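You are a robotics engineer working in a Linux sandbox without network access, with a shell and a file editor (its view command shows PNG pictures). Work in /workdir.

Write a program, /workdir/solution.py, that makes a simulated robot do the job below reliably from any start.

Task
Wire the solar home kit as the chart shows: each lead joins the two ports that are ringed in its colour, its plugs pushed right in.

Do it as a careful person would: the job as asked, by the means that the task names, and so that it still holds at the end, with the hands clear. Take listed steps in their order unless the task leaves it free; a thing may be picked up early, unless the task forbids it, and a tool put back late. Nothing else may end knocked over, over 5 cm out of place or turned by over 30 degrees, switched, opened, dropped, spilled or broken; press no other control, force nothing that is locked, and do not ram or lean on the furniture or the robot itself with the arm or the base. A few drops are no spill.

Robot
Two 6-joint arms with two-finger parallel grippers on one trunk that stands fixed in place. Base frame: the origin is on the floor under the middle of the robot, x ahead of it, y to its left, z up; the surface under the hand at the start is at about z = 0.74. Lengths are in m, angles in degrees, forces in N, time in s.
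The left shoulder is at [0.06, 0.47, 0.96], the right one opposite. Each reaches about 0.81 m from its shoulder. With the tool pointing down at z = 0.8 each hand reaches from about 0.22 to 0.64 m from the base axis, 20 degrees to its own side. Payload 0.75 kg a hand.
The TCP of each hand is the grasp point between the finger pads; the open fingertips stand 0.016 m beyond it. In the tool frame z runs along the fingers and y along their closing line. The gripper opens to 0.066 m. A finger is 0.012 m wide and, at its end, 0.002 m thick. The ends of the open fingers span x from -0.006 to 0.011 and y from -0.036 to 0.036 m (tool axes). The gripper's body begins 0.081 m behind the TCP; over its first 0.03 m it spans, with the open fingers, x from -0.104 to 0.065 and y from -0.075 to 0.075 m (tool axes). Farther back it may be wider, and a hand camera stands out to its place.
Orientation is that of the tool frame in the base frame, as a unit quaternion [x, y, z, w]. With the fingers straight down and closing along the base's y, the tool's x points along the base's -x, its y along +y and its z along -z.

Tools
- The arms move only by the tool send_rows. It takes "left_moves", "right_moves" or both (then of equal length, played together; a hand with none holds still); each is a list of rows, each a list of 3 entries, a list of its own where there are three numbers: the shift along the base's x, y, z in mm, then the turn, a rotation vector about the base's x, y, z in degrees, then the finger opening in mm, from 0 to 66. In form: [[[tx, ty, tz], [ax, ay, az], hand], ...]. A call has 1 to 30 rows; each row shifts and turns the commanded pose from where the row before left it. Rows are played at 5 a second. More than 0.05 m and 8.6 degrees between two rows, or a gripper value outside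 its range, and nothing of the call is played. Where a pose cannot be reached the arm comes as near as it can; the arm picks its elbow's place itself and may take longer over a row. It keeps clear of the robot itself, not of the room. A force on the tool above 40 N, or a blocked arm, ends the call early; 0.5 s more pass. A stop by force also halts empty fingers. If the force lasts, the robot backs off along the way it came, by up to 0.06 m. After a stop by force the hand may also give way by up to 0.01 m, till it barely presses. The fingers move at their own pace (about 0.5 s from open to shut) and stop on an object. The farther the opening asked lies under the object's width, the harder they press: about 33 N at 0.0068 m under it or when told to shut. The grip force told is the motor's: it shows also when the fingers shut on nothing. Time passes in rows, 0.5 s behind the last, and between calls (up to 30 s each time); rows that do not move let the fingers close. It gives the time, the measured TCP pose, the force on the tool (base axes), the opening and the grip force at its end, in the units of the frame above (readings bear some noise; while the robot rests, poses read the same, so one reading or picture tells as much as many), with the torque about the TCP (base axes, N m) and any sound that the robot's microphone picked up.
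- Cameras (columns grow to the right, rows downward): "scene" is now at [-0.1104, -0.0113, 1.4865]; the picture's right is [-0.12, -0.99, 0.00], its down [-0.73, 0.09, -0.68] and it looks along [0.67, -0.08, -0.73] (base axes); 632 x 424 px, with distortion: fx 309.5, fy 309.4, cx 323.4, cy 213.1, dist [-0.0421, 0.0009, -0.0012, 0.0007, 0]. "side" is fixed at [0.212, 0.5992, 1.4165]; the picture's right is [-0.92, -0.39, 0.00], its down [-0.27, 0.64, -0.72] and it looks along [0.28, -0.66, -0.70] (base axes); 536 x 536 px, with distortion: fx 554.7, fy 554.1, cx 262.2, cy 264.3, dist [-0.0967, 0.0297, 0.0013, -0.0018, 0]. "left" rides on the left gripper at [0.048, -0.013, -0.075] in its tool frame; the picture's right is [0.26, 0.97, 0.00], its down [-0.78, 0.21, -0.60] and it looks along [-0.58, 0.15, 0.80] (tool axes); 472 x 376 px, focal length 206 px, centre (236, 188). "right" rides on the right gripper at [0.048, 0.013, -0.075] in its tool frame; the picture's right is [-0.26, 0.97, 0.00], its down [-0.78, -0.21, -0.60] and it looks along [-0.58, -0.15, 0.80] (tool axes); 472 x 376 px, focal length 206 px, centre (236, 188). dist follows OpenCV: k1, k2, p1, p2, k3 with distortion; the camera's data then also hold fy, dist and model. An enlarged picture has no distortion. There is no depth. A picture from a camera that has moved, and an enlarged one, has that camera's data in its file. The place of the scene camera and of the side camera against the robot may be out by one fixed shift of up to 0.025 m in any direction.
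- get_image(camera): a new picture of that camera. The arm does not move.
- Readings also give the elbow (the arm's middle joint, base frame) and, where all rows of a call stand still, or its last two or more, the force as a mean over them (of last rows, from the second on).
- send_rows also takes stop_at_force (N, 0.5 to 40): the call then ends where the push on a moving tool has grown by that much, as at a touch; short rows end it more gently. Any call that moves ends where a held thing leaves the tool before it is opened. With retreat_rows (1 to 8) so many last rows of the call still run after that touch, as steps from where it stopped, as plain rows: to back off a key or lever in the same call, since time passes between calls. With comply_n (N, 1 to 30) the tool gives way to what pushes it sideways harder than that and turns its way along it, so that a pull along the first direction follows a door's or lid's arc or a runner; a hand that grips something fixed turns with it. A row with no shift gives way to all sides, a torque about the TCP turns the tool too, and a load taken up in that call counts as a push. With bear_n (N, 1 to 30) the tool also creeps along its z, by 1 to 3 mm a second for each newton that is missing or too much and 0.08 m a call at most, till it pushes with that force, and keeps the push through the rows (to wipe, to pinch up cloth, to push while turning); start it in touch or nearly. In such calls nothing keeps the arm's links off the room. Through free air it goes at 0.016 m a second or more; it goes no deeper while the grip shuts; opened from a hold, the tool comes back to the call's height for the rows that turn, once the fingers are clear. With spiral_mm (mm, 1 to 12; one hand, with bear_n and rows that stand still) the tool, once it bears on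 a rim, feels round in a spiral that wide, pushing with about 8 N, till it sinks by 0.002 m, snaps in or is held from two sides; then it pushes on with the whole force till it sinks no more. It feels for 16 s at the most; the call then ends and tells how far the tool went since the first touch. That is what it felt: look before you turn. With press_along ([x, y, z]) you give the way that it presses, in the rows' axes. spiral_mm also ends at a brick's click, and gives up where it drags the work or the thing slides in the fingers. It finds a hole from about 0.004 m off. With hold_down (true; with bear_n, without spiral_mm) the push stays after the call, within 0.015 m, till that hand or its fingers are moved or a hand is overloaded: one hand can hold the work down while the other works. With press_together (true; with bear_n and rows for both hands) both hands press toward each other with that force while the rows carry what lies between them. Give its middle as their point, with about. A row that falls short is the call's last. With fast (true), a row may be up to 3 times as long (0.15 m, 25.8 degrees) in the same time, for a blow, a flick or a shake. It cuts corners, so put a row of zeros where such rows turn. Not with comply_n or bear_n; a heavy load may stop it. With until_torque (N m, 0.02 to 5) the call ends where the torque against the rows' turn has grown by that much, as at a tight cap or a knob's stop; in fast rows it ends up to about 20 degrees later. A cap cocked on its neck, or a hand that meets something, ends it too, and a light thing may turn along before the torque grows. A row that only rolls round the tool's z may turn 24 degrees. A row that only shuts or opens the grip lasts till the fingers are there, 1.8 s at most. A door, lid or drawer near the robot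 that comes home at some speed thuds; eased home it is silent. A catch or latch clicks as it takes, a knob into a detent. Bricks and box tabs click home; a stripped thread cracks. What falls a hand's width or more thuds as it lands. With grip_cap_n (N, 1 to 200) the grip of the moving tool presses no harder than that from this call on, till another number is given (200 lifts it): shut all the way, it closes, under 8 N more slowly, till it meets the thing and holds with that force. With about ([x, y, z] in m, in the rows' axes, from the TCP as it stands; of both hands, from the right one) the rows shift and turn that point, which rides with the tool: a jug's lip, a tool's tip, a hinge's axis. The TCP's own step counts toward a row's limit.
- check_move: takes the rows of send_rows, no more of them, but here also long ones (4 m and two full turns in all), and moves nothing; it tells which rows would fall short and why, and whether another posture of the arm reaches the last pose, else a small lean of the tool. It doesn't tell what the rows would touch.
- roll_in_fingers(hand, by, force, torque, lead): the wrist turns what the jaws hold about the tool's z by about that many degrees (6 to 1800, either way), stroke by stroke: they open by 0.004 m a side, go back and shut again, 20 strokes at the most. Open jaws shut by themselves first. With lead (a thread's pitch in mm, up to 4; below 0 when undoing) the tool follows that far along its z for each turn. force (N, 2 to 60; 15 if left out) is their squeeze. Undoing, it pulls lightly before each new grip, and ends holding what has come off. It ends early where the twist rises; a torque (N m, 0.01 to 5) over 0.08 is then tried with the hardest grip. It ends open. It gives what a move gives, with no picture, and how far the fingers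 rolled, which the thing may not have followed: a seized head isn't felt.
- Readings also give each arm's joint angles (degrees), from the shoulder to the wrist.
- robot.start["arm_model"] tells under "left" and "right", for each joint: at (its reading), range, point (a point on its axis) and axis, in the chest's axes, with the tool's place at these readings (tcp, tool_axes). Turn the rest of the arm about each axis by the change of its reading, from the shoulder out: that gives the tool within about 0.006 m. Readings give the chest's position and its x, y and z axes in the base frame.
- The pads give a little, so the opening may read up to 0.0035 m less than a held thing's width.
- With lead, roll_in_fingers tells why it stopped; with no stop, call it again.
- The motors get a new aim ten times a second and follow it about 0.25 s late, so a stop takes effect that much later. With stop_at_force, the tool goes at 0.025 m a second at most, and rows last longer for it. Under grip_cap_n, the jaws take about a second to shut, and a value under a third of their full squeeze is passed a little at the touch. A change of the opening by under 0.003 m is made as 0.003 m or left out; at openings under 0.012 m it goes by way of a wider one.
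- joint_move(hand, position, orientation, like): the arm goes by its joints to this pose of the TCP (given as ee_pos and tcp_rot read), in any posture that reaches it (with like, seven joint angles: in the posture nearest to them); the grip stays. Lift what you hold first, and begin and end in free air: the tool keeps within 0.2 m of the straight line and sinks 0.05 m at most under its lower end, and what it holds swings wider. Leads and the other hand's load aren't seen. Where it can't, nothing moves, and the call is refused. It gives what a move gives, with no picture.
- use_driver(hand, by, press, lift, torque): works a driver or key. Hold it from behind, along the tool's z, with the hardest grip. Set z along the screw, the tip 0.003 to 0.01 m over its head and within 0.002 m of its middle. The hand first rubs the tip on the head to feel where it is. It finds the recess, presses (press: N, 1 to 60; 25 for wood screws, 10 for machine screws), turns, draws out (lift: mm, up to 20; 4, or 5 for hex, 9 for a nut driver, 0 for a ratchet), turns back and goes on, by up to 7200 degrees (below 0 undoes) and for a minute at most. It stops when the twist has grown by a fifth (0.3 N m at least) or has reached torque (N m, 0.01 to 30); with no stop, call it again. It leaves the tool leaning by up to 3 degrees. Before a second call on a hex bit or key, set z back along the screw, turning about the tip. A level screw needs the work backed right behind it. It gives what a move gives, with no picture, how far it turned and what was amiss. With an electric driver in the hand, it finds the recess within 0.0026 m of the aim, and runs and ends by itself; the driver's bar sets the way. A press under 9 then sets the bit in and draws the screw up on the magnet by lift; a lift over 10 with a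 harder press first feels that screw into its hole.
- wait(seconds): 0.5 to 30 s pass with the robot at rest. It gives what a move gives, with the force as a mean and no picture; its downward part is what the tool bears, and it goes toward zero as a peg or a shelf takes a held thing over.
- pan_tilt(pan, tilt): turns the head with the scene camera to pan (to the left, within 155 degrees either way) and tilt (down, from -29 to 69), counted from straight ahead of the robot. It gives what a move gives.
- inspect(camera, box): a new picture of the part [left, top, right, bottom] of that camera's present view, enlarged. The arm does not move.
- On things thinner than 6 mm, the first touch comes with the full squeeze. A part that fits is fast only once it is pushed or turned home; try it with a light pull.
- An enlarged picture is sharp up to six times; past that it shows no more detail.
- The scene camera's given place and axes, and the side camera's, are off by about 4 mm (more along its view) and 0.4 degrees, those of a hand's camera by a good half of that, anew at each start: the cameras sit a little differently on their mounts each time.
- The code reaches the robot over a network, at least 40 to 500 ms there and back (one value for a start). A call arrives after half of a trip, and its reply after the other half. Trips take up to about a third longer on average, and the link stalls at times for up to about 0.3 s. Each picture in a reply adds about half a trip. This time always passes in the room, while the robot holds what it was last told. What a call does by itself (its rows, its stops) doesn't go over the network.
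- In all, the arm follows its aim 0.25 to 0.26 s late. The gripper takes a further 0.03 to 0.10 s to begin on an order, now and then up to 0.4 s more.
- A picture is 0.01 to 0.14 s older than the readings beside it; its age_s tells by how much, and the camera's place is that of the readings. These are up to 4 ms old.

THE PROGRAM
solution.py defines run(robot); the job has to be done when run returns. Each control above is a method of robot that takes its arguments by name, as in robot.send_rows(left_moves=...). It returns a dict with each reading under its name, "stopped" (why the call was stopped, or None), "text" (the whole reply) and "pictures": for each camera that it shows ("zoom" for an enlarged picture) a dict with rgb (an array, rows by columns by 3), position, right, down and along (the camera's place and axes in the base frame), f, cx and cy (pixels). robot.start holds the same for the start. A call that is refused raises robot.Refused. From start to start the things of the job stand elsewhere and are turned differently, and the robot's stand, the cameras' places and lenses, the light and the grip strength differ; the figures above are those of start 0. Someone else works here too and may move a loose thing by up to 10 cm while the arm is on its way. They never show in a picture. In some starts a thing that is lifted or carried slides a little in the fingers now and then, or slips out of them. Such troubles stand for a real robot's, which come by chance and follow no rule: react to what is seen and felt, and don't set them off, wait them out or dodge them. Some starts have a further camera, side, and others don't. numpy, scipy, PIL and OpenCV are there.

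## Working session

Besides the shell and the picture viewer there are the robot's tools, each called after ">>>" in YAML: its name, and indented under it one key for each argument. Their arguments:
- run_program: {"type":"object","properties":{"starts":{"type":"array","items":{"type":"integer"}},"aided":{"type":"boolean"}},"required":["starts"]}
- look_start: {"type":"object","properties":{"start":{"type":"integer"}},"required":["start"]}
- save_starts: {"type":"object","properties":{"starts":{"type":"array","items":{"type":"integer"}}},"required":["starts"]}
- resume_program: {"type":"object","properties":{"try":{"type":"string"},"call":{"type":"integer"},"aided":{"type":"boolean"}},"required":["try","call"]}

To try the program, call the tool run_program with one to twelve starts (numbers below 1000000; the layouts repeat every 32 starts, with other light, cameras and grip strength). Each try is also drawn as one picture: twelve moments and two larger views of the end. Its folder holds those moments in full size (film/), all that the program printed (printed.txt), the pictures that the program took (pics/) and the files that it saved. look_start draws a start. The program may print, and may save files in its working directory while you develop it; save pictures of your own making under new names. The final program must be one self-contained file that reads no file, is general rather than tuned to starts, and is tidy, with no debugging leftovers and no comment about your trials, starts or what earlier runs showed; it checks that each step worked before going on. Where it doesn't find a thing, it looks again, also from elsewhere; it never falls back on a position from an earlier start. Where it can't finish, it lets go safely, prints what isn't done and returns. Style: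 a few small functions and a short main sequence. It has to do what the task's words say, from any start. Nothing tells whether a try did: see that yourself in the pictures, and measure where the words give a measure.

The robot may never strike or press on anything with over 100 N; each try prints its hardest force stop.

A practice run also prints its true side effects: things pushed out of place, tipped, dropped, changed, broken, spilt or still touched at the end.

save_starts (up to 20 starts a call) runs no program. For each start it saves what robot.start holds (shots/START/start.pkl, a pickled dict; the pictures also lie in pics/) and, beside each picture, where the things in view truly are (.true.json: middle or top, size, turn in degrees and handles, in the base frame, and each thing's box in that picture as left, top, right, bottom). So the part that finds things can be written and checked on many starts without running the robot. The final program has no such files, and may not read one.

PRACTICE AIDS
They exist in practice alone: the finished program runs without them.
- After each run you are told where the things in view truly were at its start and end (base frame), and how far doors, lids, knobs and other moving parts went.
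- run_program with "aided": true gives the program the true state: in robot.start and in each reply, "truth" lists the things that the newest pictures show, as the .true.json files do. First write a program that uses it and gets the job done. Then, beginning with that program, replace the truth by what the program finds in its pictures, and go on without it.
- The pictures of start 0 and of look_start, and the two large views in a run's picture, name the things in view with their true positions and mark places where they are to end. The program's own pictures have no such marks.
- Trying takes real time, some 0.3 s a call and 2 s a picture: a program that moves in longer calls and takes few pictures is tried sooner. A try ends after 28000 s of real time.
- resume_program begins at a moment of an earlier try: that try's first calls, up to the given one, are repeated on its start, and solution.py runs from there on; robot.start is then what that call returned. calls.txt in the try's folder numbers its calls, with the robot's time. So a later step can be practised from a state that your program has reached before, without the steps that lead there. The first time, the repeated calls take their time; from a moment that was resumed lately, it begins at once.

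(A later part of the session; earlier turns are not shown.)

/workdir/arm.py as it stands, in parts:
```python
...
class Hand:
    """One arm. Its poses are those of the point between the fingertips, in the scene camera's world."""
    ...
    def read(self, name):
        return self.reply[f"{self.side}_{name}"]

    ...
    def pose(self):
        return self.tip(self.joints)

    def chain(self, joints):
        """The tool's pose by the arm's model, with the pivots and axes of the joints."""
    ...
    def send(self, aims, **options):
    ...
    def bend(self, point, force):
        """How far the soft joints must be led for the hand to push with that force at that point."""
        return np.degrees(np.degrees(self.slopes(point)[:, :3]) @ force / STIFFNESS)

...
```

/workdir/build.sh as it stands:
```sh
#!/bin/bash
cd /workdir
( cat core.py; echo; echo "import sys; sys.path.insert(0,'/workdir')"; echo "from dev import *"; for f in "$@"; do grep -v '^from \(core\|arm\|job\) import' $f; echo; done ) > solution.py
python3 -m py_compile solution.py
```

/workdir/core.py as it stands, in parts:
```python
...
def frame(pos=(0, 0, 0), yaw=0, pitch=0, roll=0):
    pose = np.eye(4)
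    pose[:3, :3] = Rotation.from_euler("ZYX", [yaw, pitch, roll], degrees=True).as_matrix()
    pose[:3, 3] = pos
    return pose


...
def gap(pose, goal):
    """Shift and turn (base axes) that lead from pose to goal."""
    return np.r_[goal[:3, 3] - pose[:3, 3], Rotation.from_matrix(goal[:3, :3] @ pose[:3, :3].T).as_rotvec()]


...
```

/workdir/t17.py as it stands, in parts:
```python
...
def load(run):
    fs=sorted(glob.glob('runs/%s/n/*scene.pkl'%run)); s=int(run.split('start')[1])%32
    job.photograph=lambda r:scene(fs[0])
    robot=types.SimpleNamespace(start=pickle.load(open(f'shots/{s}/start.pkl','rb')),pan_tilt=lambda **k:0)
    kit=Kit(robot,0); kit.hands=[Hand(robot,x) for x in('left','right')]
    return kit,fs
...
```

```bash
cd /workdir && cat solution.py; for r in runs/026* runs/027* runs/028* runs/029*; do echo == $r; cat $r/printed.txt | cut -c1-900 | head -30; done
```

```text
def run(robot):
    s=robot.start
    print([l for l in s['text'].split('\n') if not l.startswith(('left_','chest','head'))])
== runs/026_start74
time_s: 221.7
left_ee_pos: [0.2213, 0.526, 1.0316]
left_tcp_rot: [-0.022, 0.999, -0.019, 0.03]
left_contact_force: [-0.6, 0.4, 1.1]
left_moment: [-0.01, 0.0, -0.03]
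left_opening: 0.0439
left_grasp_force: 0.0
left_joint angles: [-23.0, -38.0, 0.0, 128.5, 3.3, 87.2, -20.5]
left_elbow: [-0.0669, 0.4159 {'right_ee_pos': [0.1359, -0.4681, 0.9946], 'right_tcp_rot': [0.02, 0.999, 0.04, -0.02], 'right_contact_force': [-0.4, 0.8, -0.5], 'right_moment': [-0.12, -0.12, 0.01], 'right_opening': 0.0252, 'right_grasp_force': 0.2, 'right_joint angles': [-9.7, -55.8, 0.0, 142.8, 4.2, 96.0, -7.1], 'right_elbow': [-0.152, -0.434, 1.1779]}
== runs/027_start74
time_s: 232.9
left_ee_pos: [0.2213, 0.5261, 1.0316]
left_tcp_rot: [-0.022, 0.999, -0.019, 0.03]
left_contact_force: [-0.5, 0.3, 1.1]
left_moment: [-0.01, -0.01, -0.02]
left_opening: 0.0439
left_grasp_force: 0.0
left_joint angles: [-23.0, -38.0, 0.0, 128.5, 3.3, 87.2, -20.6]
left_elbow: [-0.0669, 0.4 {'right_ee_pos': [0.4768, -0.056, 0.7614], 'right_tcp_rot': [-0.041, 0.97, -0.052, 0.236], 'right_contact_force': [2.0, 4.6, -1.3], 'right_moment': [-0.16, 0.02, 0.0], 'right_opening': 0.0306, 'right_grasp_force': 0.2, 'right_joint angles': [53.0, 54.4, 0.0, 65.3, -32.1, 51.6, 66.5], 'right_elbow': [0.228, -0.248, 1.0859]}
== runs/028_start74
['time_s: 216.5', 'right_ee_pos: [0.3393, 0.0586, 0.8923]', 'right_tcp_rot: [-0.095, 0.962, 0.043, 0.252]', 'right_contact_force: [0.0, 2.0, -3.7]', 'right_moment: [0.07, -0.08, 0.1]', 'right_opening: 0.0252', 'right_grasp_force: 0.2', 'right_joint angles: [69.9, 42.0, 0.0, 62.8, -27.6, 60.0, 69.4]', 'right_elbow: [0.144, -0.24, 1.1429]', "right joints allow a turn about the tool's z of: [100.0, -240.0]"]
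== runs/029_start74
['time_s: 210.5', 'right_ee_pos: [0.4858, -0.0522, 0.7822]', 'right_tcp_rot: [0.019, 0.964, -0.005, 0.266]', 'right_contact_force: [-2.5, -21.8, 6.7]', 'right_moment: [-0.18, -0.22, -0.2]', 'right_opening: 0.015', 'right_grasp_force: 20.4', 'right_joint angles: [52.5, 51.1, 0.0, 68.5, -34.8, 47.0, 75.8]', 'right_elbow: [0.225, -0.255, 1.1019]', "right joints allow a turn about the tool's z of: [100.0, -250.0]"]
```

```bash
cd /workdir && grep -n "JOB" runs/025_start74/dev.txt | head -5; awk '/^JOB/{n++} n>=2 && n<=3' runs/025_start74/dev.txt | cut -c1-230
```

```text
27:JOB white right 20 16 port -283 0  c3.7
39:JOB white right 10 0 port -283 0  c20.2
83:JOB white right 30 0 port -66 0  c4.6
123:JOB white right 30 0 port -66 0  c1.2
137:JOB blue left 20 -8 port 0 -8 H c13.0
JOB white right 10 0 port -283 0  c20.2
027_plug rev=0.84 seen=1.00 at=[ 3.4 -1.3  1.8 13.6  0.6 -0.5] z=747.71
028_plug rev=0.83 seen=0.99 at=[ 0.6 -0.4 -1.   0.3 -0.1 -0. ] z=746.59
029_plug rev=0.84 seen=0.99 at=[-0.   0.   0.5 -0.2  0.2 -0.1] z=747.07
  down [ 0.7 -0.3 -0.1 -0.2  0.  -0.2] [0.1, -0.2, 2.2]
  shut 0.015 21.2
030_held score=0.80 seen=0.82 at=[ 0.4  0.1 -1.7  0.1  3.7 -0. ]
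031_held score=0.87 seen=0.86 at=[ 0.4 -0.1 -0.3  0.1 -1.5 -0.1]
032_held score=0.89 seen=0.89 at=[ 0.2 -0.1 -0.3  0.1 -0.2 -0. ]
033_port score=0.87 seen=0.85 at=[ 0.2 -2.1  0.9 -0.  -0.  -0. ]
  gap 24 [-25.3   0.5  -3.7   0.2  -0.    0.2]
034_held score=0.90 seen=0.78 at=[-0.1  0.   0.1  0.1  0.6 -0.1]
035_port score=0.76 seen=0.79 at=[-0.1 -0.2  0.2 -0.  -0.  -0. ]
  gap 14 [-13.2   1.4   1.1   0.5   0.4   0.3]
    nudge want [ 3.2 -4.4 -1.1] cmd [ 3.2 -4.4 -1.1] miss [ 0.2 -0.   1.4] dq [-0.8  0.   0.   0.  -0.1 -0.7] [-0.8  0.  -0.1  0.1  0.  -0.7]
036_held score=0.86 seen=0.80 at=[ 0.1 -0.  -0.1  0.1  0.3  0. ]
037_port score=0.65 seen=0.64 at=[ 0.   0.  -0.2  0.   0.   0. ]
  gap 8 [-7.7  0.   1.4  0.6  0.8  0.1]
    nudge want [ 2.5 -2.  -1.4] cmd [-0.5 -4.6 -4.9] miss [0.6 0.4 0.8] dq [-0.5  0.   0.4 -0.3 -1.2  0. ] [-0.5  0.   0.2 -0.1 -0.9 -0.1]
038_held score=0.90 seen=0.81 at=[ 0.  -0.  -0.1  0.1 -0.6  0.1]
039_port score=0.71 seen=0.62 at=[ 0.9  0.5 -0.2  0.  -0.   0. ]
  gap 4.5 [-5.2  0.1  1.2  1.3  0.1  0.1]
    nudge want [ 2.1 -1.8 -1.2] cmd [ 0.7 -2.9 -5. ] miss [-0.1  0.7  0.7] dq [-0.4  0.   0.4 -0.3 -0.9  0. ] [-0.3  0.   0.2 -0.2 -0.7  0. ]
040_held score=0.90 seen=0.88 at=[ 0.2 -0.  -0.2  0.1 -0.8  0.2]
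041_port score=0.66 seen=0.60 at=[-0.8 -0.3  0.1  0.  -0.  -0. ]
  gap 2.5 [-2.   0.9  0.7  1.8 -0.9  0.3]
    nudge want [-0.6 -0.7 -0.7] cmd [-0.4 -0.7 -0.4] miss [-0.   0.3  0.3] dq [-0.   0.   0.2 -0.1 -0.2  0. ] [0.  0.  0.1 0.  0.  0. ]
042_held score=0.91 seen=0.87 at=[ 0.1 -0.  -0.1  0.1 -0.2  0.1]
043_port score=0.65 seen=0.61 at=[-0.3 -0.5 -0.2 -0.  -0.   0. ]
  gap 2 [-1.8  0.6  0.5  1.8 -1.1  0.3]
    nudge want [-0.5 -0.4 -0.5] cmd [-0.5 -0.3 -0.4] miss [1.6 0.2 0.6] dq [ 0.   0.   0.2 -0.  -0.1  0. ] [-0.1  0.   0.  -0.1 -0.2  0. ]
044_held score=0.91 seen=0.87 at=[ 0.1 -0.  -0.1  0.1 -0.1  0. ]
045_port score=0.64 seen=0.61 at=[ 0.8  0.5  0.4 -0.  -0.   0. ]
  gap 2 [-1.6  0.6  0.3  2.1 -1.3  0.3]
    nudge want [ 2.8 -3.  -0.3] cmd [ 2.7 -4.1 -1.8] miss [-2.   0.2 -0.8] dq [-0.6  0.   0.1 -0.1 -0.4 -0.4] [-0.4  0.   0.3 -0.1 -0.4 -0.3]
  push 0 [ 0.8 -1.1 -0.8  2.1 -1.3  0.4] [1.3, 0.3, 2.1] False
  push 3 [ 1.4 -2.1  0.4 -1.1  0.6 -0.2] [-7.3, -0.7, 1.5] False
  push 6 [ 3.7 -0.3 -0.4 -0.5  0.6 -0.2] [-4.3, 4.1, 1.2] False
  push 9 [ 5.1  0.1 -0.5 -0.2  0.3 -0.3] [-7.8, 5.5, 3.0] False
  push 12 [ 5.9  0.6 -0.3 -0.2  0.1  0.2] [-8.7, 8.6, 2.0] False
  push 15 [10.2 -0.3 -0.5  0.  -0.4  0. ] [-7.9, 11.9, 1.0] True
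in w-1:0.3
loose y:365,268,90,c0.8 y:371,-73,-89,c13.3 r:301,196,89,c0.9 r:300,-145,-89,c0.7 b:421,107,87,c0.7 b:408,-234,-92,c8.7 g:375,-303,-84,c0.7 g:346,36,101,c1.2 w:380,52,75,c3.4
046_scene
JOB white right 30 0 port -66 0  c4.6
047_plug rev=0.86 seen=1.00 at=[ 0.5 -0.4 -0.5  1.  -0.1 -0.1] z=745.54
048_plug rev=0.86 seen=1.00 at=[-0.6 -0.5 -1.1 -0.4  0.1 -0.1] z=744.43
049_plug rev=0.86 seen=1.00 at=[ 0.5  0.6 -0.2  0.2 -0.  -0. ] z=744.29
  down [-2.5 -1.5 -3.1  0.4 -0.3  0. ] [-5.9, -9.7, 6.5]
    nudge want [-1.6 -0.2 -4. ] cmd [-4.  -2.9 -7.3] miss [2.4 1.  2.9] dq [ 0.2  0.   1.   0.6 -1.6 -0.7] [ 0.   0.   0.6  0.8 -1.4 -0.5]
  down [-2.7 -2.1 -1.7  0.7 -1.1  0.3] [0.1, -3.7, 11.1]
  shut 0.0153 21.1
050_held score=0.79 seen=0.82 at=[ 2.  -0.1  1.8 -0.   2.3  1.4]
051_held score=0.86 seen=0.75 at=[-0.3  0.   0.1 -0.  -1.1  0.4]
052_held score=0.89 seen=0.78 at=[ 0.1 -0.  -0.1 -0.   0.5 -0.1]
053_port score=0.77 seen=0.72 at=[ 0.4 -1.4  1.2 -0.   0.   0. ]
  gap 24 [-25.7   1.1  -0.6   0.1   0.2   0.1]
054_held score=0.87 seen=0.79 at=[ 0.1 -0.  -0.   0.  -0.4 -0. ]
055_port score=0.58 seen=0.54 at=[ 0.6 -0.6 -0.7 -0.  -0.  -0. ]
  gap 14 [-13.5   0.3  -0.6   0.4  -0.1  -0. ]
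    nudge want [ 5.5 -0.3  0.6] cmd [ 5.5 -0.3  0.6] miss [-1.   0.7 -0.4] dq [-0.5  0.5 -1.1  0.4  0.2 -1. ] [-0.4  0.5 -1.1  0.5  0.3 -1.1]
056_held score=0.89 seen=0.78 at=[ 0.1 -0.  -0.1  0.  -0.5 -0. ]
057_port score=0.50 seen=0.47 at=[ 0.1  0.3 -0.6 -0.   0.  -0. ]
  gap 8 [-9.   0.2  0.3  0.3 -0.5  0.1]
    nudge want [ 4.5 -0.2 -0.3] cmd [ 4.5 -0.2 -0.3] miss [ 0.8 -0.7  0.7] dq [-0.4  0.5 -0.9  0.3  0.1 -0.8] [-0.5  0.4 -0.9  0.3  0.2 -0.8]
058_held score=0.87 seen=0.74 at=[-0.1  0.   0.1  0.   0.5 -0. ]
059_port score=0.41 seen=0.42 at=[ 0.6 -0.6  0.1 -0.  -0.  -0. ]
  gap 4.5 [-4.4 -0.1  0.6  0.3 -0.1 -0. ]
    nudge want [ 1.9  0.1 -0.6] cmd [ 1.9  0.1 -0.6] miss [-0.3  0.4  0.1] dq [-0.2  0.3 -0.5  0.1  0.1 -0.3] [-0.1  0.3 -0.5  0.1  0.1 -0.3]
060_held score=0.88 seen=0.77 at=[-0.3  0.1  0.2 -0.   1.  -0.2]
061_port score=0.43 seen=0.46 at=[-0.2  0.3  0.3 -0.   0.  -0. ]
  gap 2.5 [-2.9  0.1 -0.5  0.3  0.9 -0.2]
    nudge want [ 5.4 -0.2  0.5] cmd [ 5.4 -0.2  0.5] miss [-2.5  1.5 -0.4] dq [-0.5  0.5 -1.2  0.5  0.3 -1. ] [-0.2  0.5 -1.1  0.5  0.4 -0.9]
  push 0 [ 0.   1.4 -0.4  0.2  1.  -0. ] [-6.7, -7.8, 3.9] False
  push 3 [ 2.3  0.2  0.1  0.1 -0.5 -0.2] [-3.4, 3.0, 1.2] False
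  push 6 [ 2.2  1.   0.4 -0.3 -0.4  0.5] [-11.1, -5.5, 3.9] False
  push 9 [ 2.8  0.9  0.6 -0.2 -0.4  0.5] [-12.3, -3.3, 1.9] False
  push 12 [ 3.2 -0.  -0.2 -0.2 -0.2  0.2] [-14.1, -3.3, 0.6] False
  push 15 [3.6 0.8 0.2 0.1 0.  0.3] [-17.1, -3.4, -0.1] False
  push 18 [ 5.1  0.3  0.2 -0.1 -0.   0.2] [-19.8, -4.4, 0.3] False
  push 21 [ 9.   0.1  0.7  0.5 -0.2  0.1] [-18.9, 1.2, -2.8] True
in w-1:0.4
loose y:366,253,88,c0.9 y:375,-85,-73,c9.0 r:301,196,89,c0.9 r:300,-144,-89,c0.7 b:422,107,87,c0.7 b:408,-234,-91,c6.6 g:375,-303,-84,c0.6 g:343,35,98,c6.5 w:477,-51,-8,c0.0
062_scene
```

```bash
cd /workdir && cat > solution.py <<'E'
def show(r):
    print(r['time_s'], r['right_ee_pos'], r['right_contact_force'], r['right_joint angles'], r['stopped'], [l for l in r['text'].split('\n') if not l.startswith(('left_','right_','chest','head','time'))])
def run(robot):
    show(robot.start)
    for _ in range(2):
        show(robot.send_rows(right_moves=[[[0,0,0],[0,0,0],0]]*2))
    show(robot.send_rows(right_moves=[[[0.5,0,0],[0,0,0],0]]*2))
    show(robot.send_rows(right_moves=[[[0,0,0],[0,0,0],25]]*3))
E
```

```text
(no output)
```

>>> resume_program:
  try: "025_start74"
  call: 155

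```text
start 74: the program ran to its end; ended at 214 s after 4 calls; force stops 0; side effects: none; picture: runs/030_start74/film.png
truly, at the start (base frame, m): yellow test lead middle [0.368, 0.109, 0.743]; yellow plug middle [0.364, 0.28, 0.746], turned 1.0 degrees; yellow plug middle [0.371, -0.061, 0.746], turned -179.0 degrees; red test lead middle [0.3, 0.037, 0.743]; red plug middle [0.3, 0.207, 0.746], turned 0.0 degrees; red plug middle [0.3, -0.134, 0.746], turned -180.0 degrees; blue test lead middle [0.415, -0.052, 0.743]; blue plug middle [0.421, 0.118, 0.746], turned -2.0 degrees; blue plug middle [0.408, -0.223, 0.746], turned 178.0 degrees; green test lead middle [0.362, -0.126, 0.743]; green plug middle [0.348, 0.044, 0.746], turned 5.0 degrees; green plug middle [0.376, -0.296, 0.746], turned -175.0 degrees; white test lead middle [0.435, 0.053, 0.743]; white plug middle [0.427, 0.224, 0.746], turned 2.0 degrees; white plug middle [0.442, -0.117, 0.746], turned -178.0 degrees; wiring chart middle [0.693, -0.055, 0.904], turned -90.0 degrees
truly, at the end (base frame, m): yellow test lead middle [0.359, 0.095, 0.744]; yellow plug middle [0.365, 0.265, 0.746], turned -1.0 degrees; yellow plug middle [0.375, -0.074, 0.746], turned -163.0 degrees; red test lead middle [0.3, 0.037, 0.743]; red plug middle [0.3, 0.207, 0.746], turned 0.0 degrees; red plug middle [0.3, -0.134, 0.746], turned -180.0 degrees; blue test lead middle [0.415, -0.052, 0.743]; blue plug middle [0.421, 0.118, 0.746], turned -2.0 degrees; blue plug middle [0.408, -0.223, 0.746], turned 178.0 degrees; green test lead middle [0.362, -0.122, 0.743]; green plug middle [0.343, 0.046, 0.746], turned 9.0 degrees; green plug middle [0.376, -0.292, 0.746], turned -175.0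 degrees; white test lead middle [0.383, -0.128, 0.759]; white plug middle [0.487, -0.049, 0.772], turned -90.0 degrees; white plug middle [0.425, -0.257, 0.772], turned -128.0 degrees; wiring chart middle [0.693, -0.055, 0.904], turned -90.0 degrees
208.7 [0.4865, -0.054, 0.7827] [-19.6, 1.4, -3.0] [52.4, 50.3, 0.0, 70.4, -36.4, 45.2, 76.5] None ["right joints allow a turn about the tool's z of: [90.0, -250.0]", 'heard: snap']
210.3 [0.4864, -0.0543, 0.7824] [-0.9, -1.4, -0.4] [52.4, 50.3, 0.0, 70.4, -36.5, 45.2, 76.6] None ["right joints allow a turn about the tool's z of: [100.0, -250.0]"]
211.4 [0.4863, -0.0542, 0.7824] [-1.6, -0.1, 0.4] [52.4, 50.3, 0.0, 70.4, -36.5, 45.2, 76.6] None ["right joints allow a turn about the tool's z of: [100.0, -250.0]"]
212.5 [0.4864, -0.0542, 0.7824] [-2.4, -2.7, 0.3] [52.4, 50.3, 0.0, 70.4, -36.5, 45.2, 76.6] None ["right joints allow a turn about the tool's z of: [100.0, -250.0]"]
213.8 [0.4864, -0.0542, 0.7825] [-1.8, -3.1, 0.3] [52.4, 50.3, 0.0, 70.4, -36.5, 45.2, 76.6] None ["right joints allow a turn about the tool's z of: [100.0, -250.0]"]
```

>>> resume_program:
  try: "025_start74"
  call: 154

```text
start 74: the program ran to its end; ended at 212 s after 4 calls; force stops 0; side effects: hk white lead a is still touched; picture: runs/031_start74/film.png
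truly, at the start (base frame, m): yellow test lead middle [0.368, 0.109, 0.743]; yellow plug middle [0.364, 0.28, 0.746], turned 1.0 degrees; yellow plug middle [0.371, -0.061, 0.746], turned -179.0 degrees; red test lead middle [0.3, 0.037, 0.743]; red plug middle [0.3, 0.207, 0.746], turned 0.0 degrees; red plug middle [0.3, -0.134, 0.746], turned -180.0 degrees; blue test lead middle [0.415, -0.052, 0.743]; blue plug middle [0.421, 0.118, 0.746], turned -2.0 degrees; blue plug middle [0.408, -0.223, 0.746], turned 178.0 degrees; green test lead middle [0.362, -0.126, 0.743]; green plug middle [0.348, 0.044, 0.746], turned 5.0 degrees; green plug middle [0.376, -0.296, 0.746], turned -175.0 degrees; white test lead middle [0.435, 0.053, 0.743]; white plug middle [0.427, 0.224, 0.746], turned 2.0 degrees; white plug middle [0.442, -0.117, 0.746], turned -178.0 degrees; wiring chart middle [0.693, -0.055, 0.904], turned -90.0 degrees
truly, at the end (base frame, m): yellow test lead middle [0.359, 0.095, 0.744]; yellow plug middle [0.365, 0.265, 0.746], turned -1.0 degrees; yellow plug middle [0.375, -0.074, 0.746], turned -163.0 degrees; red test lead middle [0.3, 0.037, 0.743]; red plug middle [0.3, 0.207, 0.746], turned 0.0 degrees; red plug middle [0.3, -0.134, 0.746], turned -180.0 degrees; blue test lead middle [0.415, -0.052, 0.743]; blue plug middle [0.421, 0.118, 0.746], turned -2.0 degrees; blue plug middle [0.408, -0.223, 0.746], turned 178.0 degrees; green test lead middle [0.362, -0.122, 0.743]; green plug middle [0.343, 0.046, 0.746], turned 9.0 degrees; green plug middle [0.376, -0.292, 0.746], turned -175.0 degrees; white test lead middle [0.383, -0.128, 0.759]; white plug middle [0.487, -0.049, 0.772], turned -89.0 degrees; white plug middle [0.425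, -0.257, 0.772], turned -128.0 degrees; wiring chart middle [0.693, -0.055, 0.904], turned -90.0 degrees
207.6 [0.4823, -0.0537, 0.7825] [-21.3, -2.8, -0.3] [52.8, 50.2, 0.0, 70.6, -36.4, 45.8, 76.5] None ["right joints allow a turn about the tool's z of: [90.0, -250.0]"]
208.7 [0.4825, -0.0537, 0.7825] [-20.6, -3.1, 0.3] [52.8, 50.2, 0.0, 70.5, -36.4, 45.9, 76.5] None ["right joints allow a turn about the tool's z of: [90.0, -250.0]"]
209.8 [0.4826, -0.0537, 0.7825] [-20.9, -3.6, 0.5] [52.8, 50.2, 0.0, 70.5, -36.4, 45.9, 76.5] None ["right joints allow a turn about the tool's z of: [90.0, -250.0]"]
210.9 [0.4848, -0.0537, 0.7827] [-16.1, 0.2, -2.3] [52.6, 50.4, 0.0, 70.1, -36.2, 45.9, 76.2] None ["right joints allow a turn about the tool's z of: [90.0, -250.0]"]
212.2 [0.4924, -0.0589, 0.7843] [-12.6, 4.5, -0.4] [51.8, 50.4, 0.0, 69.9, -36.5, 45.7, 75.8] None ["right joints allow a turn about the tool's z of: [90.0, -250.0]", 'heard: snap']
```

```bash
cd /workdir && cat > t29.py <<'E'
import pickle,numpy as np
from arm import *
np.set_printoptions(precision=2,suppress=True)
class R: pass
r=R(); r.start=pickle.load(open('shots/10/start.pkl','rb'))
h=Hand(r,'right'); h.reply=dict(r.start); h.reply['right_joint angles']=[52.4, 50.3, 0.0, 70.4, -36.4, 45.2, 76.5]
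q=h.joints; p=(h.pose@frame((0.0,0,0)))[:3,3]+[0.022,0,0]
print(h.pose[:3,3])
for F in (15,18,21,24,27):
    b=h.bend(p,np.array([F,0,0])); g=gap(h.chain(q)[0],h.chain(q+b+[0,.3,-1.4,0,0,0])[0]); print(F,b,g[:3]*1e3,norm(g[:3])*1e3,np.degrees(norm(g[3:])))
E
python3 t29.py; python3 t23.py 'runs/02[2-5]*' 2>&1 | tail -30; cat t23.py
```

```text
[ 0.49 -0.05  0.77]
15 [-5.1  -0.39 -0.51 -1.87 -0.33 -0.  ] [ 46.58 -32.04  14.37] 58.33097566960936 4.83922126606033
18 [-6.12 -0.46 -0.61 -2.24 -0.4  -0.  ] [ 54.64 -40.06  16.31] 69.68846600895064 5.709483476515703
21 [-7.15 -0.54 -0.71 -2.62 -0.46 -0.  ] [ 62.56 -48.24  18.26] 81.08597269918104 6.5852258863695745
24 [-8.17 -0.62 -0.81 -2.99 -0.53 -0.  ] [ 70.34 -56.59  20.22] 92.51206188519748 7.464718651470002
27 [-9.19 -0.69 -0.91 -3.37 -0.6  -0.  ] [ 77.96 -65.09  22.19] 103.95979510785014 8.346948550483182
Traceback (most recent call last):
  File "/workdir/t23.py", line 4, in <module>
    for l in open(d+'/dev.txt'):
             ~~~~^^^^^^^^^^^^^^
FileNotFoundError: [Errno 2] No such file or directory: 'runs/023_start62/dev.txt'
import glob,re,sys,numpy as np
P=[]
for d in sorted(sum([glob.glob(a) for a in sys.argv[1:]],[])):
    for l in open(d+'/dev.txt'):
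        if l.startswith('JOB'): job=l.split()[1][0]+l.split()[2][0]
        if l.startswith('  gap'): g=np.array(re.search(r'\[(.*?)\]',l)[1].split(),float)
        if l.startswith('  push'):
            f=int(l.split()[1]); v=np.array(re.search(r'\[(.*?)\]',l)[1].split(),float)
            if f==0: P.append(dict(d=d[5:8]+'/'+d.split('start')[1],job=job,g=g,v=[],ok=False))
            P[-1]['v'].append(v); P[-1]['ok']=l.strip().endswith('True')
ok=[p for p in P if p['ok']]; print(len(P),len(ok))
for k in range(0,10):
    x=[p['v'][k][0] for p in ok if len(p['v'])>k+1]
    if x: print(3*k,len(x),np.percentile(x,[0,5,25,50,75,100]).round(1))
print('snap force',np.bincount([len(p['v'])-1 for p in ok]))
for p in P:
    if not p['ok'] or len(p['v'])>8: print(p['d'],p['job'],'OK' if p['ok'] else '--','gap',*p['g'][1:],'|',*[v[0] for v in p['v']],'| y',*[v[1] for v in p['v'][:5]],'| z',*[v[2] for v in p['v'][:5]])
```

```bash
cd /workdir && cat > solution.py <<'E'
import numpy as np
def show(tag,r,t):
    print(tag,'dt %.1f'%(r['time_s']-t), r['right_ee_pos'], r['right_contact_force'], r['stopped'])
    return r['time_s']
def run(robot):
    t=robot.start['time_s']
    t=show('0',robot.send_rows(right_moves=[[[0,0,0],[0,0,0],0]]*2),t)
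    d=np.array([62.56,-48.24,0]); d/=np.linalg.norm(d); rot=np.array([0,0,-6.0])/80
    s=0
    for step in (30,30,5,5,5,5,5,5,5,5,5,5):
        s+=step
        t=show(s,robot.send_rows(right_moves=[[list(d*step),list(rot*step),0],[[0,0,0],[0,0,0],0]]),t)
E
```

```text
(no output)
```

>>> resume_program:
  try: "025_start74"
  call: 155

```text
start 74: the program ran to its end; ended at 224 s after 13 calls; force stops 1, the hardest at 40 N; side effects: hk white lead a is still touched; picture: runs/032_start74/film.png
truly, at the start (base frame, m): yellow test lead middle [0.368, 0.109, 0.743]; yellow plug middle [0.364, 0.28, 0.746], turned 1.0 degrees; yellow plug middle [0.371, -0.061, 0.746], turned -179.0 degrees; red test lead middle [0.3, 0.037, 0.743]; red plug middle [0.3, 0.207, 0.746], turned 0.0 degrees; red plug middle [0.3, -0.134, 0.746], turned -180.0 degrees; blue test lead middle [0.415, -0.052, 0.743]; blue plug middle [0.421, 0.118, 0.746], turned -2.0 degrees; blue plug middle [0.408, -0.223, 0.746], turned 178.0 degrees; green test lead middle [0.362, -0.126, 0.743]; green plug middle [0.348, 0.044, 0.746], turned 5.0 degrees; green plug middle [0.376, -0.296, 0.746], turned -175.0 degrees; white test lead middle [0.435, 0.053, 0.743]; white plug middle [0.427, 0.224, 0.746], turned 2.0 degrees; white plug middle [0.442, -0.117, 0.746], turned -178.0 degrees; wiring chart middle [0.693, -0.055, 0.904], turned -90.0 degrees
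truly, at the end (base frame, m): yellow test lead middle [0.359, 0.095, 0.744]; yellow plug middle [0.365, 0.265, 0.746], turned -1.0 degrees; yellow plug middle [0.375, -0.074, 0.746], turned -163.0 degrees; red test lead middle [0.3, 0.037, 0.743]; red plug middle [0.3, 0.207, 0.746], turned 0.0 degrees; red plug middle [0.3, -0.134, 0.746], turned -180.0 degrees; blue test lead middle [0.415, -0.052, 0.743]; blue plug middle [0.421, 0.118, 0.746], turned -2.0 degrees; blue plug middle [0.408, -0.223, 0.746], turned 178.0 degrees; green test lead middle [0.362, -0.122, 0.743]; green plug middle [0.343, 0.046, 0.746], turned 9.0 degrees; green plug middle [0.376, -0.292, 0.746], turned -175.0 degrees; white test lead middle [0.383, -0.128, 0.759]; white plug middle [0.487, -0.048, 0.771], turned -91.0 degrees; white plug middle [0.425, -0.257, 0.772], turned -128.0 degrees; wiring chart middle [0.693, -0.055, 0.904], turned -90.0 degrees
0 dt 1.6 [0.4864, -0.0543, 0.7824] [-0.9, -1.4, -0.4] None
30 dt 1.1 [0.4868, -0.0538, 0.7826] [-16.9, -9.0, 5.5] None
60 dt 1.1 [0.4884, -0.0528, 0.7814] [-30.9, -16.2, 13.4] None
65 dt 1.1 [0.4888, -0.0526, 0.7811] [-31.4, -15.0, 11.4] None
70 dt 1.1 [0.4898, -0.0526, 0.7803] [-32.2, -15.5, 13.1] None
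75 dt 1.1 [0.4922, -0.0524, 0.7797] [-32.4, -14.9, 11.6] None
80 dt 1.1 [0.4932, -0.0527, 0.7793] [-32.7, -12.2, 11.0] None
85 dt 1.0 [0.4927, -0.053, 0.7792] [-3.5, -2.3, 5.0] stopped in row 2 (right hand): the force on the tool passed its limit at 40 N (the readings are from after the stop); the commanded pose is now the measured one
90 dt 1.2 [0.4924, -0.053, 0.7793] [-4.1, -3.0, 3.7] None
95 dt 1.1 [0.4925, -0.053, 0.7793] [-5.9, -3.7, 5.2] None
100 dt 1.1 [0.4925, -0.0529, 0.7794] [-11.1, -7.2, 4.3] None
105 dt 1.1 [0.4925, -0.0529, 0.7794] [-12.7, -7.0, 6.0] None
110 dt 1.1 [0.4926, -0.0528, 0.7794] [-15.5, -9.2, 6.2] None
```

```bash
cd /workdir && cat expbase.py; cat > exp.py <<'E'
def run(robot):
    import pickle
    first=pickle.load(open('/workdir/shots/10/start.pkl','rb'))
    now=robot.start; print('arm_model' in now)
    class R: pass
    r=R(); r.start=first; r.send_rows=robot.send_rows
    h=Hand(r,'right'); h.opening=0
    h.reply=robot.send_rows(right_moves=[[[0,0,0],[0,0,0],0]]*2); h.aim=h.joints
    q=h.joints; p=h.pose[:3,3]+[0.022,0,0]; t=h.reply['time_s']
    for F in (10,18,20,21,22,23,24,25,26,27,28):
        aim=q+h.bend(p,np.array([F,0,0]))
        ok=h.send([aim]*2); f1=h.read('contact_force'); t1=h.reply['time_s']
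        g=gap(h.chain(h.joints)[0],h.chain(aim)[0])
        ok2=h.send([h.aim]*2); t2=h.reply['time_s']
        print(F,ok,ok2,'off %.1f mm %.1f deg'%(norm(g[:3])*1e3,np.degrees(norm(g[3:]))),f1,h.read('contact_force'),'%.1f %.1f'%(t1-t,t2-t1),h.reply['stopped']); t=t2
        if norm(h.read('contact_force'))<7: break
E
./build.sh arm.py exp.py
```

```text
import types
def st(h,tag):
    log(tag,'t',h.reply['time_s'],'F',h.read('contact_force'),'M',h.read('moment'),'op',h.read('opening'),h.read('grasp_force'),'stop',h.reply['stopped'],[l for l in h.reply['text'].split('\n') if not l.startswith(('left','right','chest','head','time'))])
def revive(robot,run,start,side):
    h=Hand(types.SimpleNamespace(start=pickle.load(open(f'/workdir/shots/{start}/start.pkl','rb'))),side); h.robot=robot; h.reply=robot.start
    h.errors,h.mount,h.lag,h.drift,h.aim,held,port=pickle.load(open(f'/workdir/runs/{run}/state.pkl','rb')); h.opening=0
    return h,held,port
def both(h,c,held,port,tag=''):
    held,view=sight_held(h,c,held,.002); port=sight_port(h,c,port,.003,view)
    e=unscrew(inv(port)@h.pose@held@frame((BODY/2+PIN,0,0))); log('   vis',tag,fmt(e)); return held,port,e
```

>>> resume_program:
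  try: "025_start74"
  call: 155

```text
start 74: the program ran to its end; ended at 222 s after 11 calls; force stops 0; side effects: hk white lead a is still touched; picture: runs/033_start74/film.png
truly, at the start (base frame, m): yellow test lead middle [0.368, 0.109, 0.743]; yellow plug middle [0.364, 0.28, 0.746], turned 1.0 degrees; yellow plug middle [0.371, -0.061, 0.746], turned -179.0 degrees; red test lead middle [0.3, 0.037, 0.743]; red plug middle [0.3, 0.207, 0.746], turned 0.0 degrees; red plug middle [0.3, -0.134, 0.746], turned -180.0 degrees; blue test lead middle [0.415, -0.052, 0.743]; blue plug middle [0.421, 0.118, 0.746], turned -2.0 degrees; blue plug middle [0.408, -0.223, 0.746], turned 178.0 degrees; green test lead middle [0.362, -0.126, 0.743]; green plug middle [0.348, 0.044, 0.746], turned 5.0 degrees; green plug middle [0.376, -0.296, 0.746], turned -175.0 degrees; white test lead middle [0.435, 0.053, 0.743]; white plug middle [0.427, 0.224, 0.746], turned 2.0 degrees; white plug middle [0.442, -0.117, 0.746], turned -178.0 degrees; wiring chart middle [0.693, -0.055, 0.904], turned -90.0 degrees
truly, at the end (base frame, m): yellow test lead middle [0.359, 0.095, 0.744]; yellow plug middle [0.365, 0.265, 0.746], turned -1.0 degrees; yellow plug middle [0.375, -0.074, 0.746], turned -163.0 degrees; red test lead middle [0.3, 0.037, 0.743]; red plug middle [0.3, 0.207, 0.746], turned 0.0 degrees; red plug middle [0.3, -0.134, 0.746], turned -180.0 degrees; blue test lead middle [0.415, -0.052, 0.743]; blue plug middle [0.421, 0.118, 0.746], turned -2.0 degrees; blue plug middle [0.408, -0.223, 0.746], turned 178.0 degrees; green test lead middle [0.362, -0.122, 0.743]; green plug middle [0.343, 0.046, 0.746], turned 9.0 degrees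; green plug middle [0.376, -0.292, 0.746], turned -175.0 degrees; white test lead middle [0.383, -0.128, 0.759]; white plug middle [0.488, -0.049, 0.772], turned -90.0 degrees; white plug middle [0.425, -0.257, 0.772], turned -128.0 degrees; wiring chart middle [0.693, -0.055, 0.904], turned -90.0 degrees
True
10 True True off 38.0 mm 3.2 deg [-12.2, -2.0, -0.4] [-12.8, -3.6, -0.3] 1.1 1.1 None
18 True True off 68.3 mm 5.3 deg [-17.1, 1.4, -2.1] [-18.0, 1.7, 0.3] 1.1 1.1 None
20 True True off 76.0 mm 6.1 deg [-21.4, 0.4, 0.7] [-21.5, -0.3, 1.4] 1.1 1.1 None
21 True True off 79.8 mm 6.4 deg [-20.5, 2.4, 1.4] [-19.8, 1.2, 1.8] 1.1 1.1 None
22 False True off 84.1 mm 6.8 deg [-1.4, -2.6, 2.6] [-2.1, -2.3, 1.7] 1.4 1.1 None
```

```bash
cd /workdir && python3 t23.py 'runs/022*' 'runs/024*' 'runs/025*' | cut -c1-200; grep -h "STOP" runs/022*/dev.txt runs/024*/dev.txt runs/025*/dev.txt | sed 's/row [0-9]*//; s/at [0-9]* N//' | cut -c1-150 | sort | uniq -c
```

```text
265 214
0 214 [-2.3 -0.9 -0.2  0.3  0.8  2.5]
3 214 [-1.4 -0.2  0.5  1.4  2.2  4.1]
6 214 [-1.3  0.6  1.9  2.9  3.6  6.5]
9 213 [0.2 2.  3.3 4.5 5.1 7.2]
12 172 [1.8 3.2 4.3 5.2 6.  8.9]
15 94 [2.5 3.7 4.7 5.6 6.4 9.4]
18 33 [4.4 4.8 5.2 6.5 7.  9.4]
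21 6 [ 5.2  5.4  6.1  6.6  9.1 10.1]
24 1 [5.9 5.9 5.9 5.9 5.9 5.9]
snap force [ 0  0  0  1 41 78 61 27  5  1]
022/45 wr -- gap 0.6 1.4 0.2 -2.0 0.7 | 1.8 2.1 2.2 2.2 2.8 2.7 3.4 2.3 | y 0.0 -0.3 -0.3 0.1 -0.3 | z 1.4 -1.4 -1.3 -1.1 -1.5
022/45 wr -- gap 0.0 -0.8 -0.7 2.8 0.6 | 1.5 1.5 2.2 5.4 8.8 11.4 10.5 | y -0.3 -0.3 -2.1 -2.7 -2.3 | z -0.4 -8.5 -7.6 -0.9 1.0
022/45 wl -- gap 0.0 -0.7 0.3 0.7 -0.2 | 1.0 1.7 2.6 3.9 4.2 4.5 5.9 6.0 | y -0.5 -1.1 -0.9 -0.2 -0.6 | z -0.2 -1.3 -1.2 -1.5 -0.8
022/45 yl -- gap 0.3 0.1 0.3 0.0 0.2 | -0.5 -0.4 -0.3 -0.2 -0.2 | y -1.3 -1.7 -1.3 -1.5 -1.5 | z -0.7 -1.0 -1.3 -1.0 -1.0
022/56 wr OK gap 0.0 0.8 -0.2 1.0 -0.4 | 1.2 1.2 1.1 3.1 3.5 3.6 5.3 5.2 5.9 9.5 | y 1.3 1.9 2.1 0.9 0.6 | z 0.5 -0.7 -0.6 0.7 0.1
022/56 br OK gap 0.8 -0.1 -0.1 -2.3 0.2 | 1.2 1.8 4.0 5.3 6.7 7.3 7.6 10.1 11.5 | y -0.5 0.1 0.0 0.1 -0.1 | z -1.1 -0.1 0.2 -0.3 0.3
022/56 yl -- gap -0.3 -0.1 0.3 -1.7 -1.7 | 0.6 0.8 2.1 3.0 4.5 5.4 4.7 | y -1.1 -0.8 -1.0 -1.0 -1.5 | z 0.8 0.0 0.3 -0.0 0.1
022/58 wr -- gap -0.1 0.1 -0.0 0.5 0.1 | -0.3 -0.1 0.5 0.4 3.5 4.0 4.2 4.5 | y 1.6 1.6 1.2 1.1 -0.1 | z 0.1 -0.1 -0.3 -0.7 0.5
022/58 wr -- gap 0.7 0.3 1.1 -1.0 -0.0 | -2.1 -1.9 -2.0 -1.3 -1.7 | y -0.1 -3.4 -3.2 -1.8 -1.3 | z -0.9 -1.0 -1.1 -0.1 0.0
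022/58 yl OK gap -0.5 0.4 0.4 -0.3 0.3 | 0.1 0.8 0.6 3.3 3.6 4.6 5.2 7.1 10.3 | y -1.2 -0.6 -0.8 -0.4 0.3 | z -0.8 -1.4 -1.5 -0.8 -1.2
022/60 wr OK gap -0.2 0.2 -0.7 -0.7 0.4 | 0.7 0.8 0.5 1.1 3.4 4.7 5.5 6.1 10.2 | y 0.7 3.2 2.8 2.5 0.0 | z -0.5 -2.1 -3.5 -3.2 -0.7
024/65 wr -- gap -0.2 0.2 1.6 -0.0 0.1 | 0.3 0.1 0.0 -0.0 0.4 | y -0.7 -3.6 -3.8 -0.7 -0.6 | z -2.2 -1.9 -2.3 -2.6 -2.7
024/65 wr -- gap 0.0 -0.3 -0.0 -0.0 0.3 | -0.4 -0.4 -0.9 -0.3 -0.5 | y 2.6 2.8 2.8 2.0 3.5 | z 1.0 0.4 0.6 0.4 1.2
024/65 wr -- gap -0.7 -0.1 -0.0 1.6 0.0 | -0.2 -0.8 1.6 2.0 2.6 3.4 3.5 3.4 | y 2.4 3.3 -0.4 0.9 -0.2 | z -0.5 1.5 0.5 0.0 0.1
024/66 wr -- gap -0.3 -0.1 -0.4 -0.3 -0.2 | 1.4 1.4 1.2 1.3 4.0 4.6 4.7 4.8 4.7 | y 1.5 2.1 2.3 2.5 0.6 | z 0.4 -0.0 -0.1 -0.0 -0.3
024/68 wr -- gap 0.1 1.8 0.2 -7.6 0.4 | 0.9 3.2 3.1 2.6 3.3 3.2 3.9 2.3 | y -1.0 2.0 2.1 3.2 2.6 | z -1.3 -0.8 -1.1 -1.6 -1.6
024/68 wr -- gap -0.3 0.1 -0.4 -0.5 0.3 | -0.6 -0.6 -0.2 -0.6 0.1 | y 1.1 1.1 1.4 1.5 0.6 | z -0.4 -0.4 -1.0 -1.4 -1.8
024/68 gr -- gap 0.7 -0.0 0.1 0.5 -0.3 | -0.2 -0.0 0.4 3.6 4.2 5.7 7.1 | y 0.9 1.5 1.0 0.1 0.7 | z 0.3 -0.9 -1.3 -0.5 -0.6
024/68 gr -- gap -0.4 0.4 0.7 -0.4 -0.1 | -1.3 -0.4 0.1 0.9 2.4 3.6 2.8 | y 1.3 0.6 0.1 1.0 0.2 | z -1.3 0.1 -0.8 -0.3 -0.7
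024/69 wr -- gap 0.8 1.5 0.1 0.8 -0.2 | -0.9 -0.7 -0.8 -0.6 -0.9 | y 1.1 2.0 1.9 1.7 1.3 | z 0.7 0.6 0.2 -0.0 -0.6
024/70 wr -- gap 0.1 0.3 -0.0 -0.5 0.6 | 1.6 2.0 2.6 4.8 4.8 5.8 6.1 6.5 | y -0.3 -1.3 -0.8 -0.4 -0.3 | z 0.3 0.7 1.0 2.3 1.5
024/70 yl -- gap -0.2 0.4 0.1 -1.1 0.0 | 1.5 1.7 2.0 3.1 2.6 2.7 2.5 2.9 6.6 16.8 | y 0.1 0.2 -0.3 0.0 0.3 | z -0.8 -1.5 -1.0 -0.4 -0.9
024/71 wr -- gap -4.4 -3.4 -1.4 1.7 -3.0 | -2.1 -1.7 -1.9 -0.9 1.9 11.3 | y -1.3 2.7 0.3 -1.3 -0.9 | z -3.4 -8.6 -5.5 -2.3 3.9
024/71 wr -- gap -0.2 0.3 1.1 3.4 -0.7 | -1.6 | y 0.1 | z 0.4
024/71 wr -- gap -0.6 -0.2 1.4 -0.5 0.1 | 1.0 | y -1.8 | z -0.3
024/71 wr -- gap -0.7 0.2 1.1 -1.3 -0.1 | 0.8 | y 0.5 | z 0.2
024/71 wr -- gap 0.2 0.2 -0.3 1.1 -0.0 | 1.4 1.7 3.0 2.4 3.4 4.0 5.2 6.1 5.2 | y 1.5 1.0 -0.9 -0.5 -1.8 | z 0.7 -4.9 -4.7 -4.4 -2.6
024/72 rl -- gap 0.1 -0.3 -0.1 0.2 0.1 | -1.5 -0.5 1.1 1.9 2.1 2.3 4.5 5.4 | y -1.1 -1.4 -0.9 -1.2 -1.1 | z 0.0 -2.3 -2.5 -1.6 1.2
025/69 wr -- gap 0.3 0.2 -0.1 0.1 -0.0 | -0.0 1.5 1.9 3.3 4.1 4.3 5.4 7.5 | y 2.9 1.6 1.0 0.1 -0.2 | z 0.6 0.7 0.2 0.1 -0.0
025/71 wr -- gap 0.1 0.2 -0.1 0.6 -0.6 | -0.3 -0.1 -0.1 2.2 1.5 2.4 3.6 3.5 | y 2.0 2.3 1.6 0.1 0.5 | z 0.5 -0.4 -1.3 -0.2 0.1
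025/75 bl OK gap -0.1 -0.1 -0.1 -0.5 -0.1 | 0.1 0.8 1.6 2.5 2.9 3.3 4.7 6.1 9.9 | y -0.8 -0.3 -0.3 -0.9 0.1 | z -1.4 -0.5 -0.4 0.3 -0.7
025/75 gl -- gap -0.3 0.3 -0.0 -0.6 -0.3 | 1.3 2.2 2.4 3.7 3.8 4.2 5.1 5.9 6.9 | y -1.6 -0.4 -0.0 -0.6 -0.7 | z -0.1 0.6 0.5 0.7 -0.3
025/76 wr -- gap 0.1 0.8 -0.7 -1.3 0.2 | 2.3 3.1 3.1 3.0 2.9 4.8 5.0 4.8 7.2 | y -0.8 -0.3 0.1 0.2 0.7 | z 1.2 0.1 -0.2 -0.1 0.3
025/76 br -- gap 0.2 0.3 0.4 -0.6 -0.1 | 0.6 1.0 2.3 2.8 5.2 5.8 5.6 | y -0.0 -0.2 -0.6 -0.9 -0.5 | z -1.0 -0.4 -0.7 -1.0 -0.7
025/79 wl -- gap -0.2 -0.2 -0.2 -0.1 -0.1 | 0.2 1.4 1.4 2.0 2.6 5.4 4.3 | y -2.7 -1.0 -0.2 -0.3 -0.4 | z 0.1 -0.0 -0.0 0.5 1.0
025/79 gr -- gap -0.0 -0.6 -0.1 -0.2 0.0 | -0.5 0.3 0.3 2.0 2.2 2.5 1.8 | y 1.3 1.2 1.1 1.1 -0.3 | z -0.2 -0.4 -2.0 -1.4 -1.7
025/80 wr -- gap 1.0 0.3 -0.8 0.9 -0.4 | -0.9 0.6 1.8 1.7 2.5 2.5 4.2 4.6 | y 1.0 0.3 0.2 0.7 0.4 | z -0.5 -0.7 -0.1 -0.1 0.2
025/80 wr -- gap -0.2 0.4 1.0 0.6 0.3 | 0.1 0.2 0.4 0.5 0.4 | y 0.5 -4.2 -3.5 -2.7 -1.7 | z -0.4 -0.1 -0.4 -0.7 -1.1
025/80 wr -- gap -0.5 -0.0 1.2 -1.0 -0.7 | -0.3 -0.2 -0.0 -0.3 -0.2 | y -0.1 -2.0 -2.9 -2.1 -2.2 | z -0.0 -2.1 -2.7 -2.2 -2.8
025/80 wr -- gap 0.2 0.8 0.4 0.7 -0.7 | -0.4 -0.1 -0.2 -0.2 -0.3 | y 0.2 1.2 1.5 1.7 -0.2 | z -2.3 -3.5 -3.2 -3.2 -4.3
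025/80 br -- gap 0.1 0.3 -0.8 -1.3 -0.1 | -0.1 0.2 -0.4 0.4 0.5 | y 0.2 0.5 1.1 0.3 0.1 | z -1.9 -4.3 -4.1 -3.7 -3.6
025/80 wr -- gap 0.5 -0.0 0.3 0.7 0.0 | -0.3 0.0 0.2 0.0 0.3 | y 2.2 3.2 3.2 3.1 2.5 | z -1.0 0.5 0.6 -0.4 -0.8
025/80 wr -- gap 0.8 1.0 0.5 -0.8 0.1 | -1.3 -1.5 -0.9 0.6 1.4 | y 1.5 1.0 0.7 -0.2 0.3 | z 1.1 -0.0 0.4 0.5 0.6
025/80 wr -- gap 0.7 -0.1 0.4 -0.6 0.3 | -0.3 0.2 0.1 0.4 0.7 | y 3.7 3.0 3.1 3.2 2.2 | z 3.8 1.9 0.6 -0.1 -2.2
025/81 br -- gap 0.5 0.3 0.2 -0.1 -0.1 | 0.9 1.9 3.6 4.9 5.8 6.7 7.2 14.7 | y -0.5 -0.7 -1.1 -1.2 -0.7 | z -1.5 0.1 -0.6 0.4 -0.0
025/81 br -- gap -1.8 -1.2 -0.7 0.9 0.2 | -0.2 1.4 2.6 2.6 3.0 5.7 8.2 8.6 7.9 | y 1.1 0.7 0.9 0.1 -0.1 | z 0.8 -3.4 -2.6 -1.8 -1.8
025/81 br -- gap -0.3 0.3 1.2 1.9 -0.7 | 0.8 2.2 2.5 2.9 3.9 5.1 6.6 6.3 6.1 | y 0.2 0.4 0.7 -0.3 0.0 | z -0.2 -0.2 -0.5 -0.8 0.2
025/83 gr -- gap 0.1 -0.4 0.3 -2.7 -0.1 | 1.9 3.3 3.8 4.8 6.2 6.8 7.7 7.8 9.6 10.4 10.3 | y -0.0 -0.2 0.1 -0.1 -0.7 | z -1.4 -1.1 -0.6 -0.7 -0.7
025/83 yl -- gap 0.1 -0.3 -0.3 0.3 0.2 | -1.0 -1.0 -1.0 -1.2 -1.1 | y 2.0 0.7 1.0 1.4 1.1 | z -5.2 -4.9 -5.2 -5.8 -4.7
025/84 yl -- gap -0.1 -0.0 0.2 -0.6 -0.3 | -1.1 -0.5 1.3 1.7 2.1 2.8 3.0 3.2 | y -0.8 -0.6 0.1 0.2 -0.0 | z -0.5 -2.9 -2.2 -1.5 -1.4
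025/84 yl -- gap -0.4 1.1 -1.7 -3.3 0.1 | -0.1 | y -3.0 | z 1.0
025/84 yl -- gap 0.9 -2.1 -2.1 -2.2 -0.1 | -0.3 | y -0.4 | z -2.6
025/84 br -- gap 0.2 0.5 -0.0 1.1 0.3 | 0.4 1.7 2.2 1.8 5.1 7.0 7.8 10.3 11.4 | y 1.1 -1.8 -2.3 -2.7 -0.8 | z -1.2 -7.7 -7.8 -5.1 -1.6
025/84 br OK gap 0.9 1.4 1.1 -2.4 -0.2 | 1.4 2.8 4.8 7.1 7.1 9.4 9.4 9.8 8.7 | y -0.1 -0.7 -0.4 0.1 -0.2 | z 0.7 0.2 0.6 0.9 0.8
025/84 gr -- gap -0.0 -0.8 -0.7 -0.5 0.1 | 3.0 3.5 5.3 6.0 5.6 6.4 7.4 7.9 7.9 9.3 17.1 | y 0.5 0.5 -0.4 -0.3 0.2 | z 0.7 -0.1 0.4 0.1 0.0
025/84 gr -- gap -0.1 0.3 -0.1 1.6 0.1 | 0.3 3.0 3.6 4.9 6.1 6.6 6.4 6.4 6.5 6.0 | y 0.2 1.0 0.0 0.2 -0.6 | z -0.2 0.6 -0.3 -0.3 -0.7
025/84 gr -- gap 0.7 1.9 -0.5 -1.4 -0.2 | -3.3 -2.7 -1.3 -0.9 0.2 | y 1.3 0.9 0.2 0.4 0.5 | z -1.9 -3.9 -3.5 -3.0 -1.5
     12 STOP stopped in  (left hand): the arm was blocked; the commanded pose is now the measured one
      2 STOP stopped in  (left hand): the force on the tool passed its limit  (the readings are from after the stop) (hand on the other arm); the commanded po
     15 STOP stopped in  (left hand): the force on the tool passed its limit  (the readings are from after the stop); the commanded pose is now the measured o
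     13 STOP stopped in  (right hand): the arm was blocked (hand on something outside); the commanded pose is now the measured one
     26 STOP stopped in  (right hand): the arm was blocked; the commanded pose is now the measured one
     55 STOP stopped in  (right hand): the force on the tool passed its limit  (the readings are from after the stop); the commanded pose is now the measured 
```

```bash
cd /workdir && cat > solution.py <<'E'
import numpy as np
def show(tag,r,t):
    print(tag,'dt %.1f'%(r['time_s']-t), r['right_ee_pos'], r['right_contact_force'], r['right_joint angles'], r['right_opening'], r['stopped'], [l for l in r['text'].split('\n') if not l.startswith(('left_','right_','chest','head','time','right j'))], list(r.get('pictures',{})))
    return r['time_s']
def run(robot):
    r=robot.start; t=r['time_s']; show('s',r,t)
    try:
        r=robot.joint_move(hand='right',position=r['right_ee_pos'],orientation=r['right_tcp_rot'],like=r['right_joint angles']); t=show('jm',r,t)
    except robot.Refused as e: print('refused',e)
    r=robot.send_rows(right_moves=[[[0,0,0],[0,0,0],0]]*2); t=show('0',r,t)
    r=robot.send_rows(right_moves=[[[0,0,0],[0,0,0],25]]*3); t=show('open',r,t)
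    r=robot.send_rows(right_moves=[[[-10,0,20],[0,0,0],25]]*4); t=show('up',r,t)
    for k in range(2):
        r=robot.joint_move(hand='right',position=r['right_ee_pos'],orientation=r['right_tcp_rot'],like=r['right_joint angles']); t=show('jm',r,t)
    r=robot.send_rows(right_moves=[[[0,0,0],[0,0,0],25]]*2); t=show('0',r,t)
    r=robot.joint_move(hand='right',position=[.22,-.52,1.02],orientation=[0,1,0,0],like=r['right_joint angles']); t=show('jm park',r,t)
    r=robot.send_rows(right_moves=[[[0,0,0],[0,0,0],25]]*2); t=show('0',r,t)
    print(robot.check_move(right_moves=[[[0,0,0],[0,0,0],25]])['text'])
E
```

```text
(no output)
```

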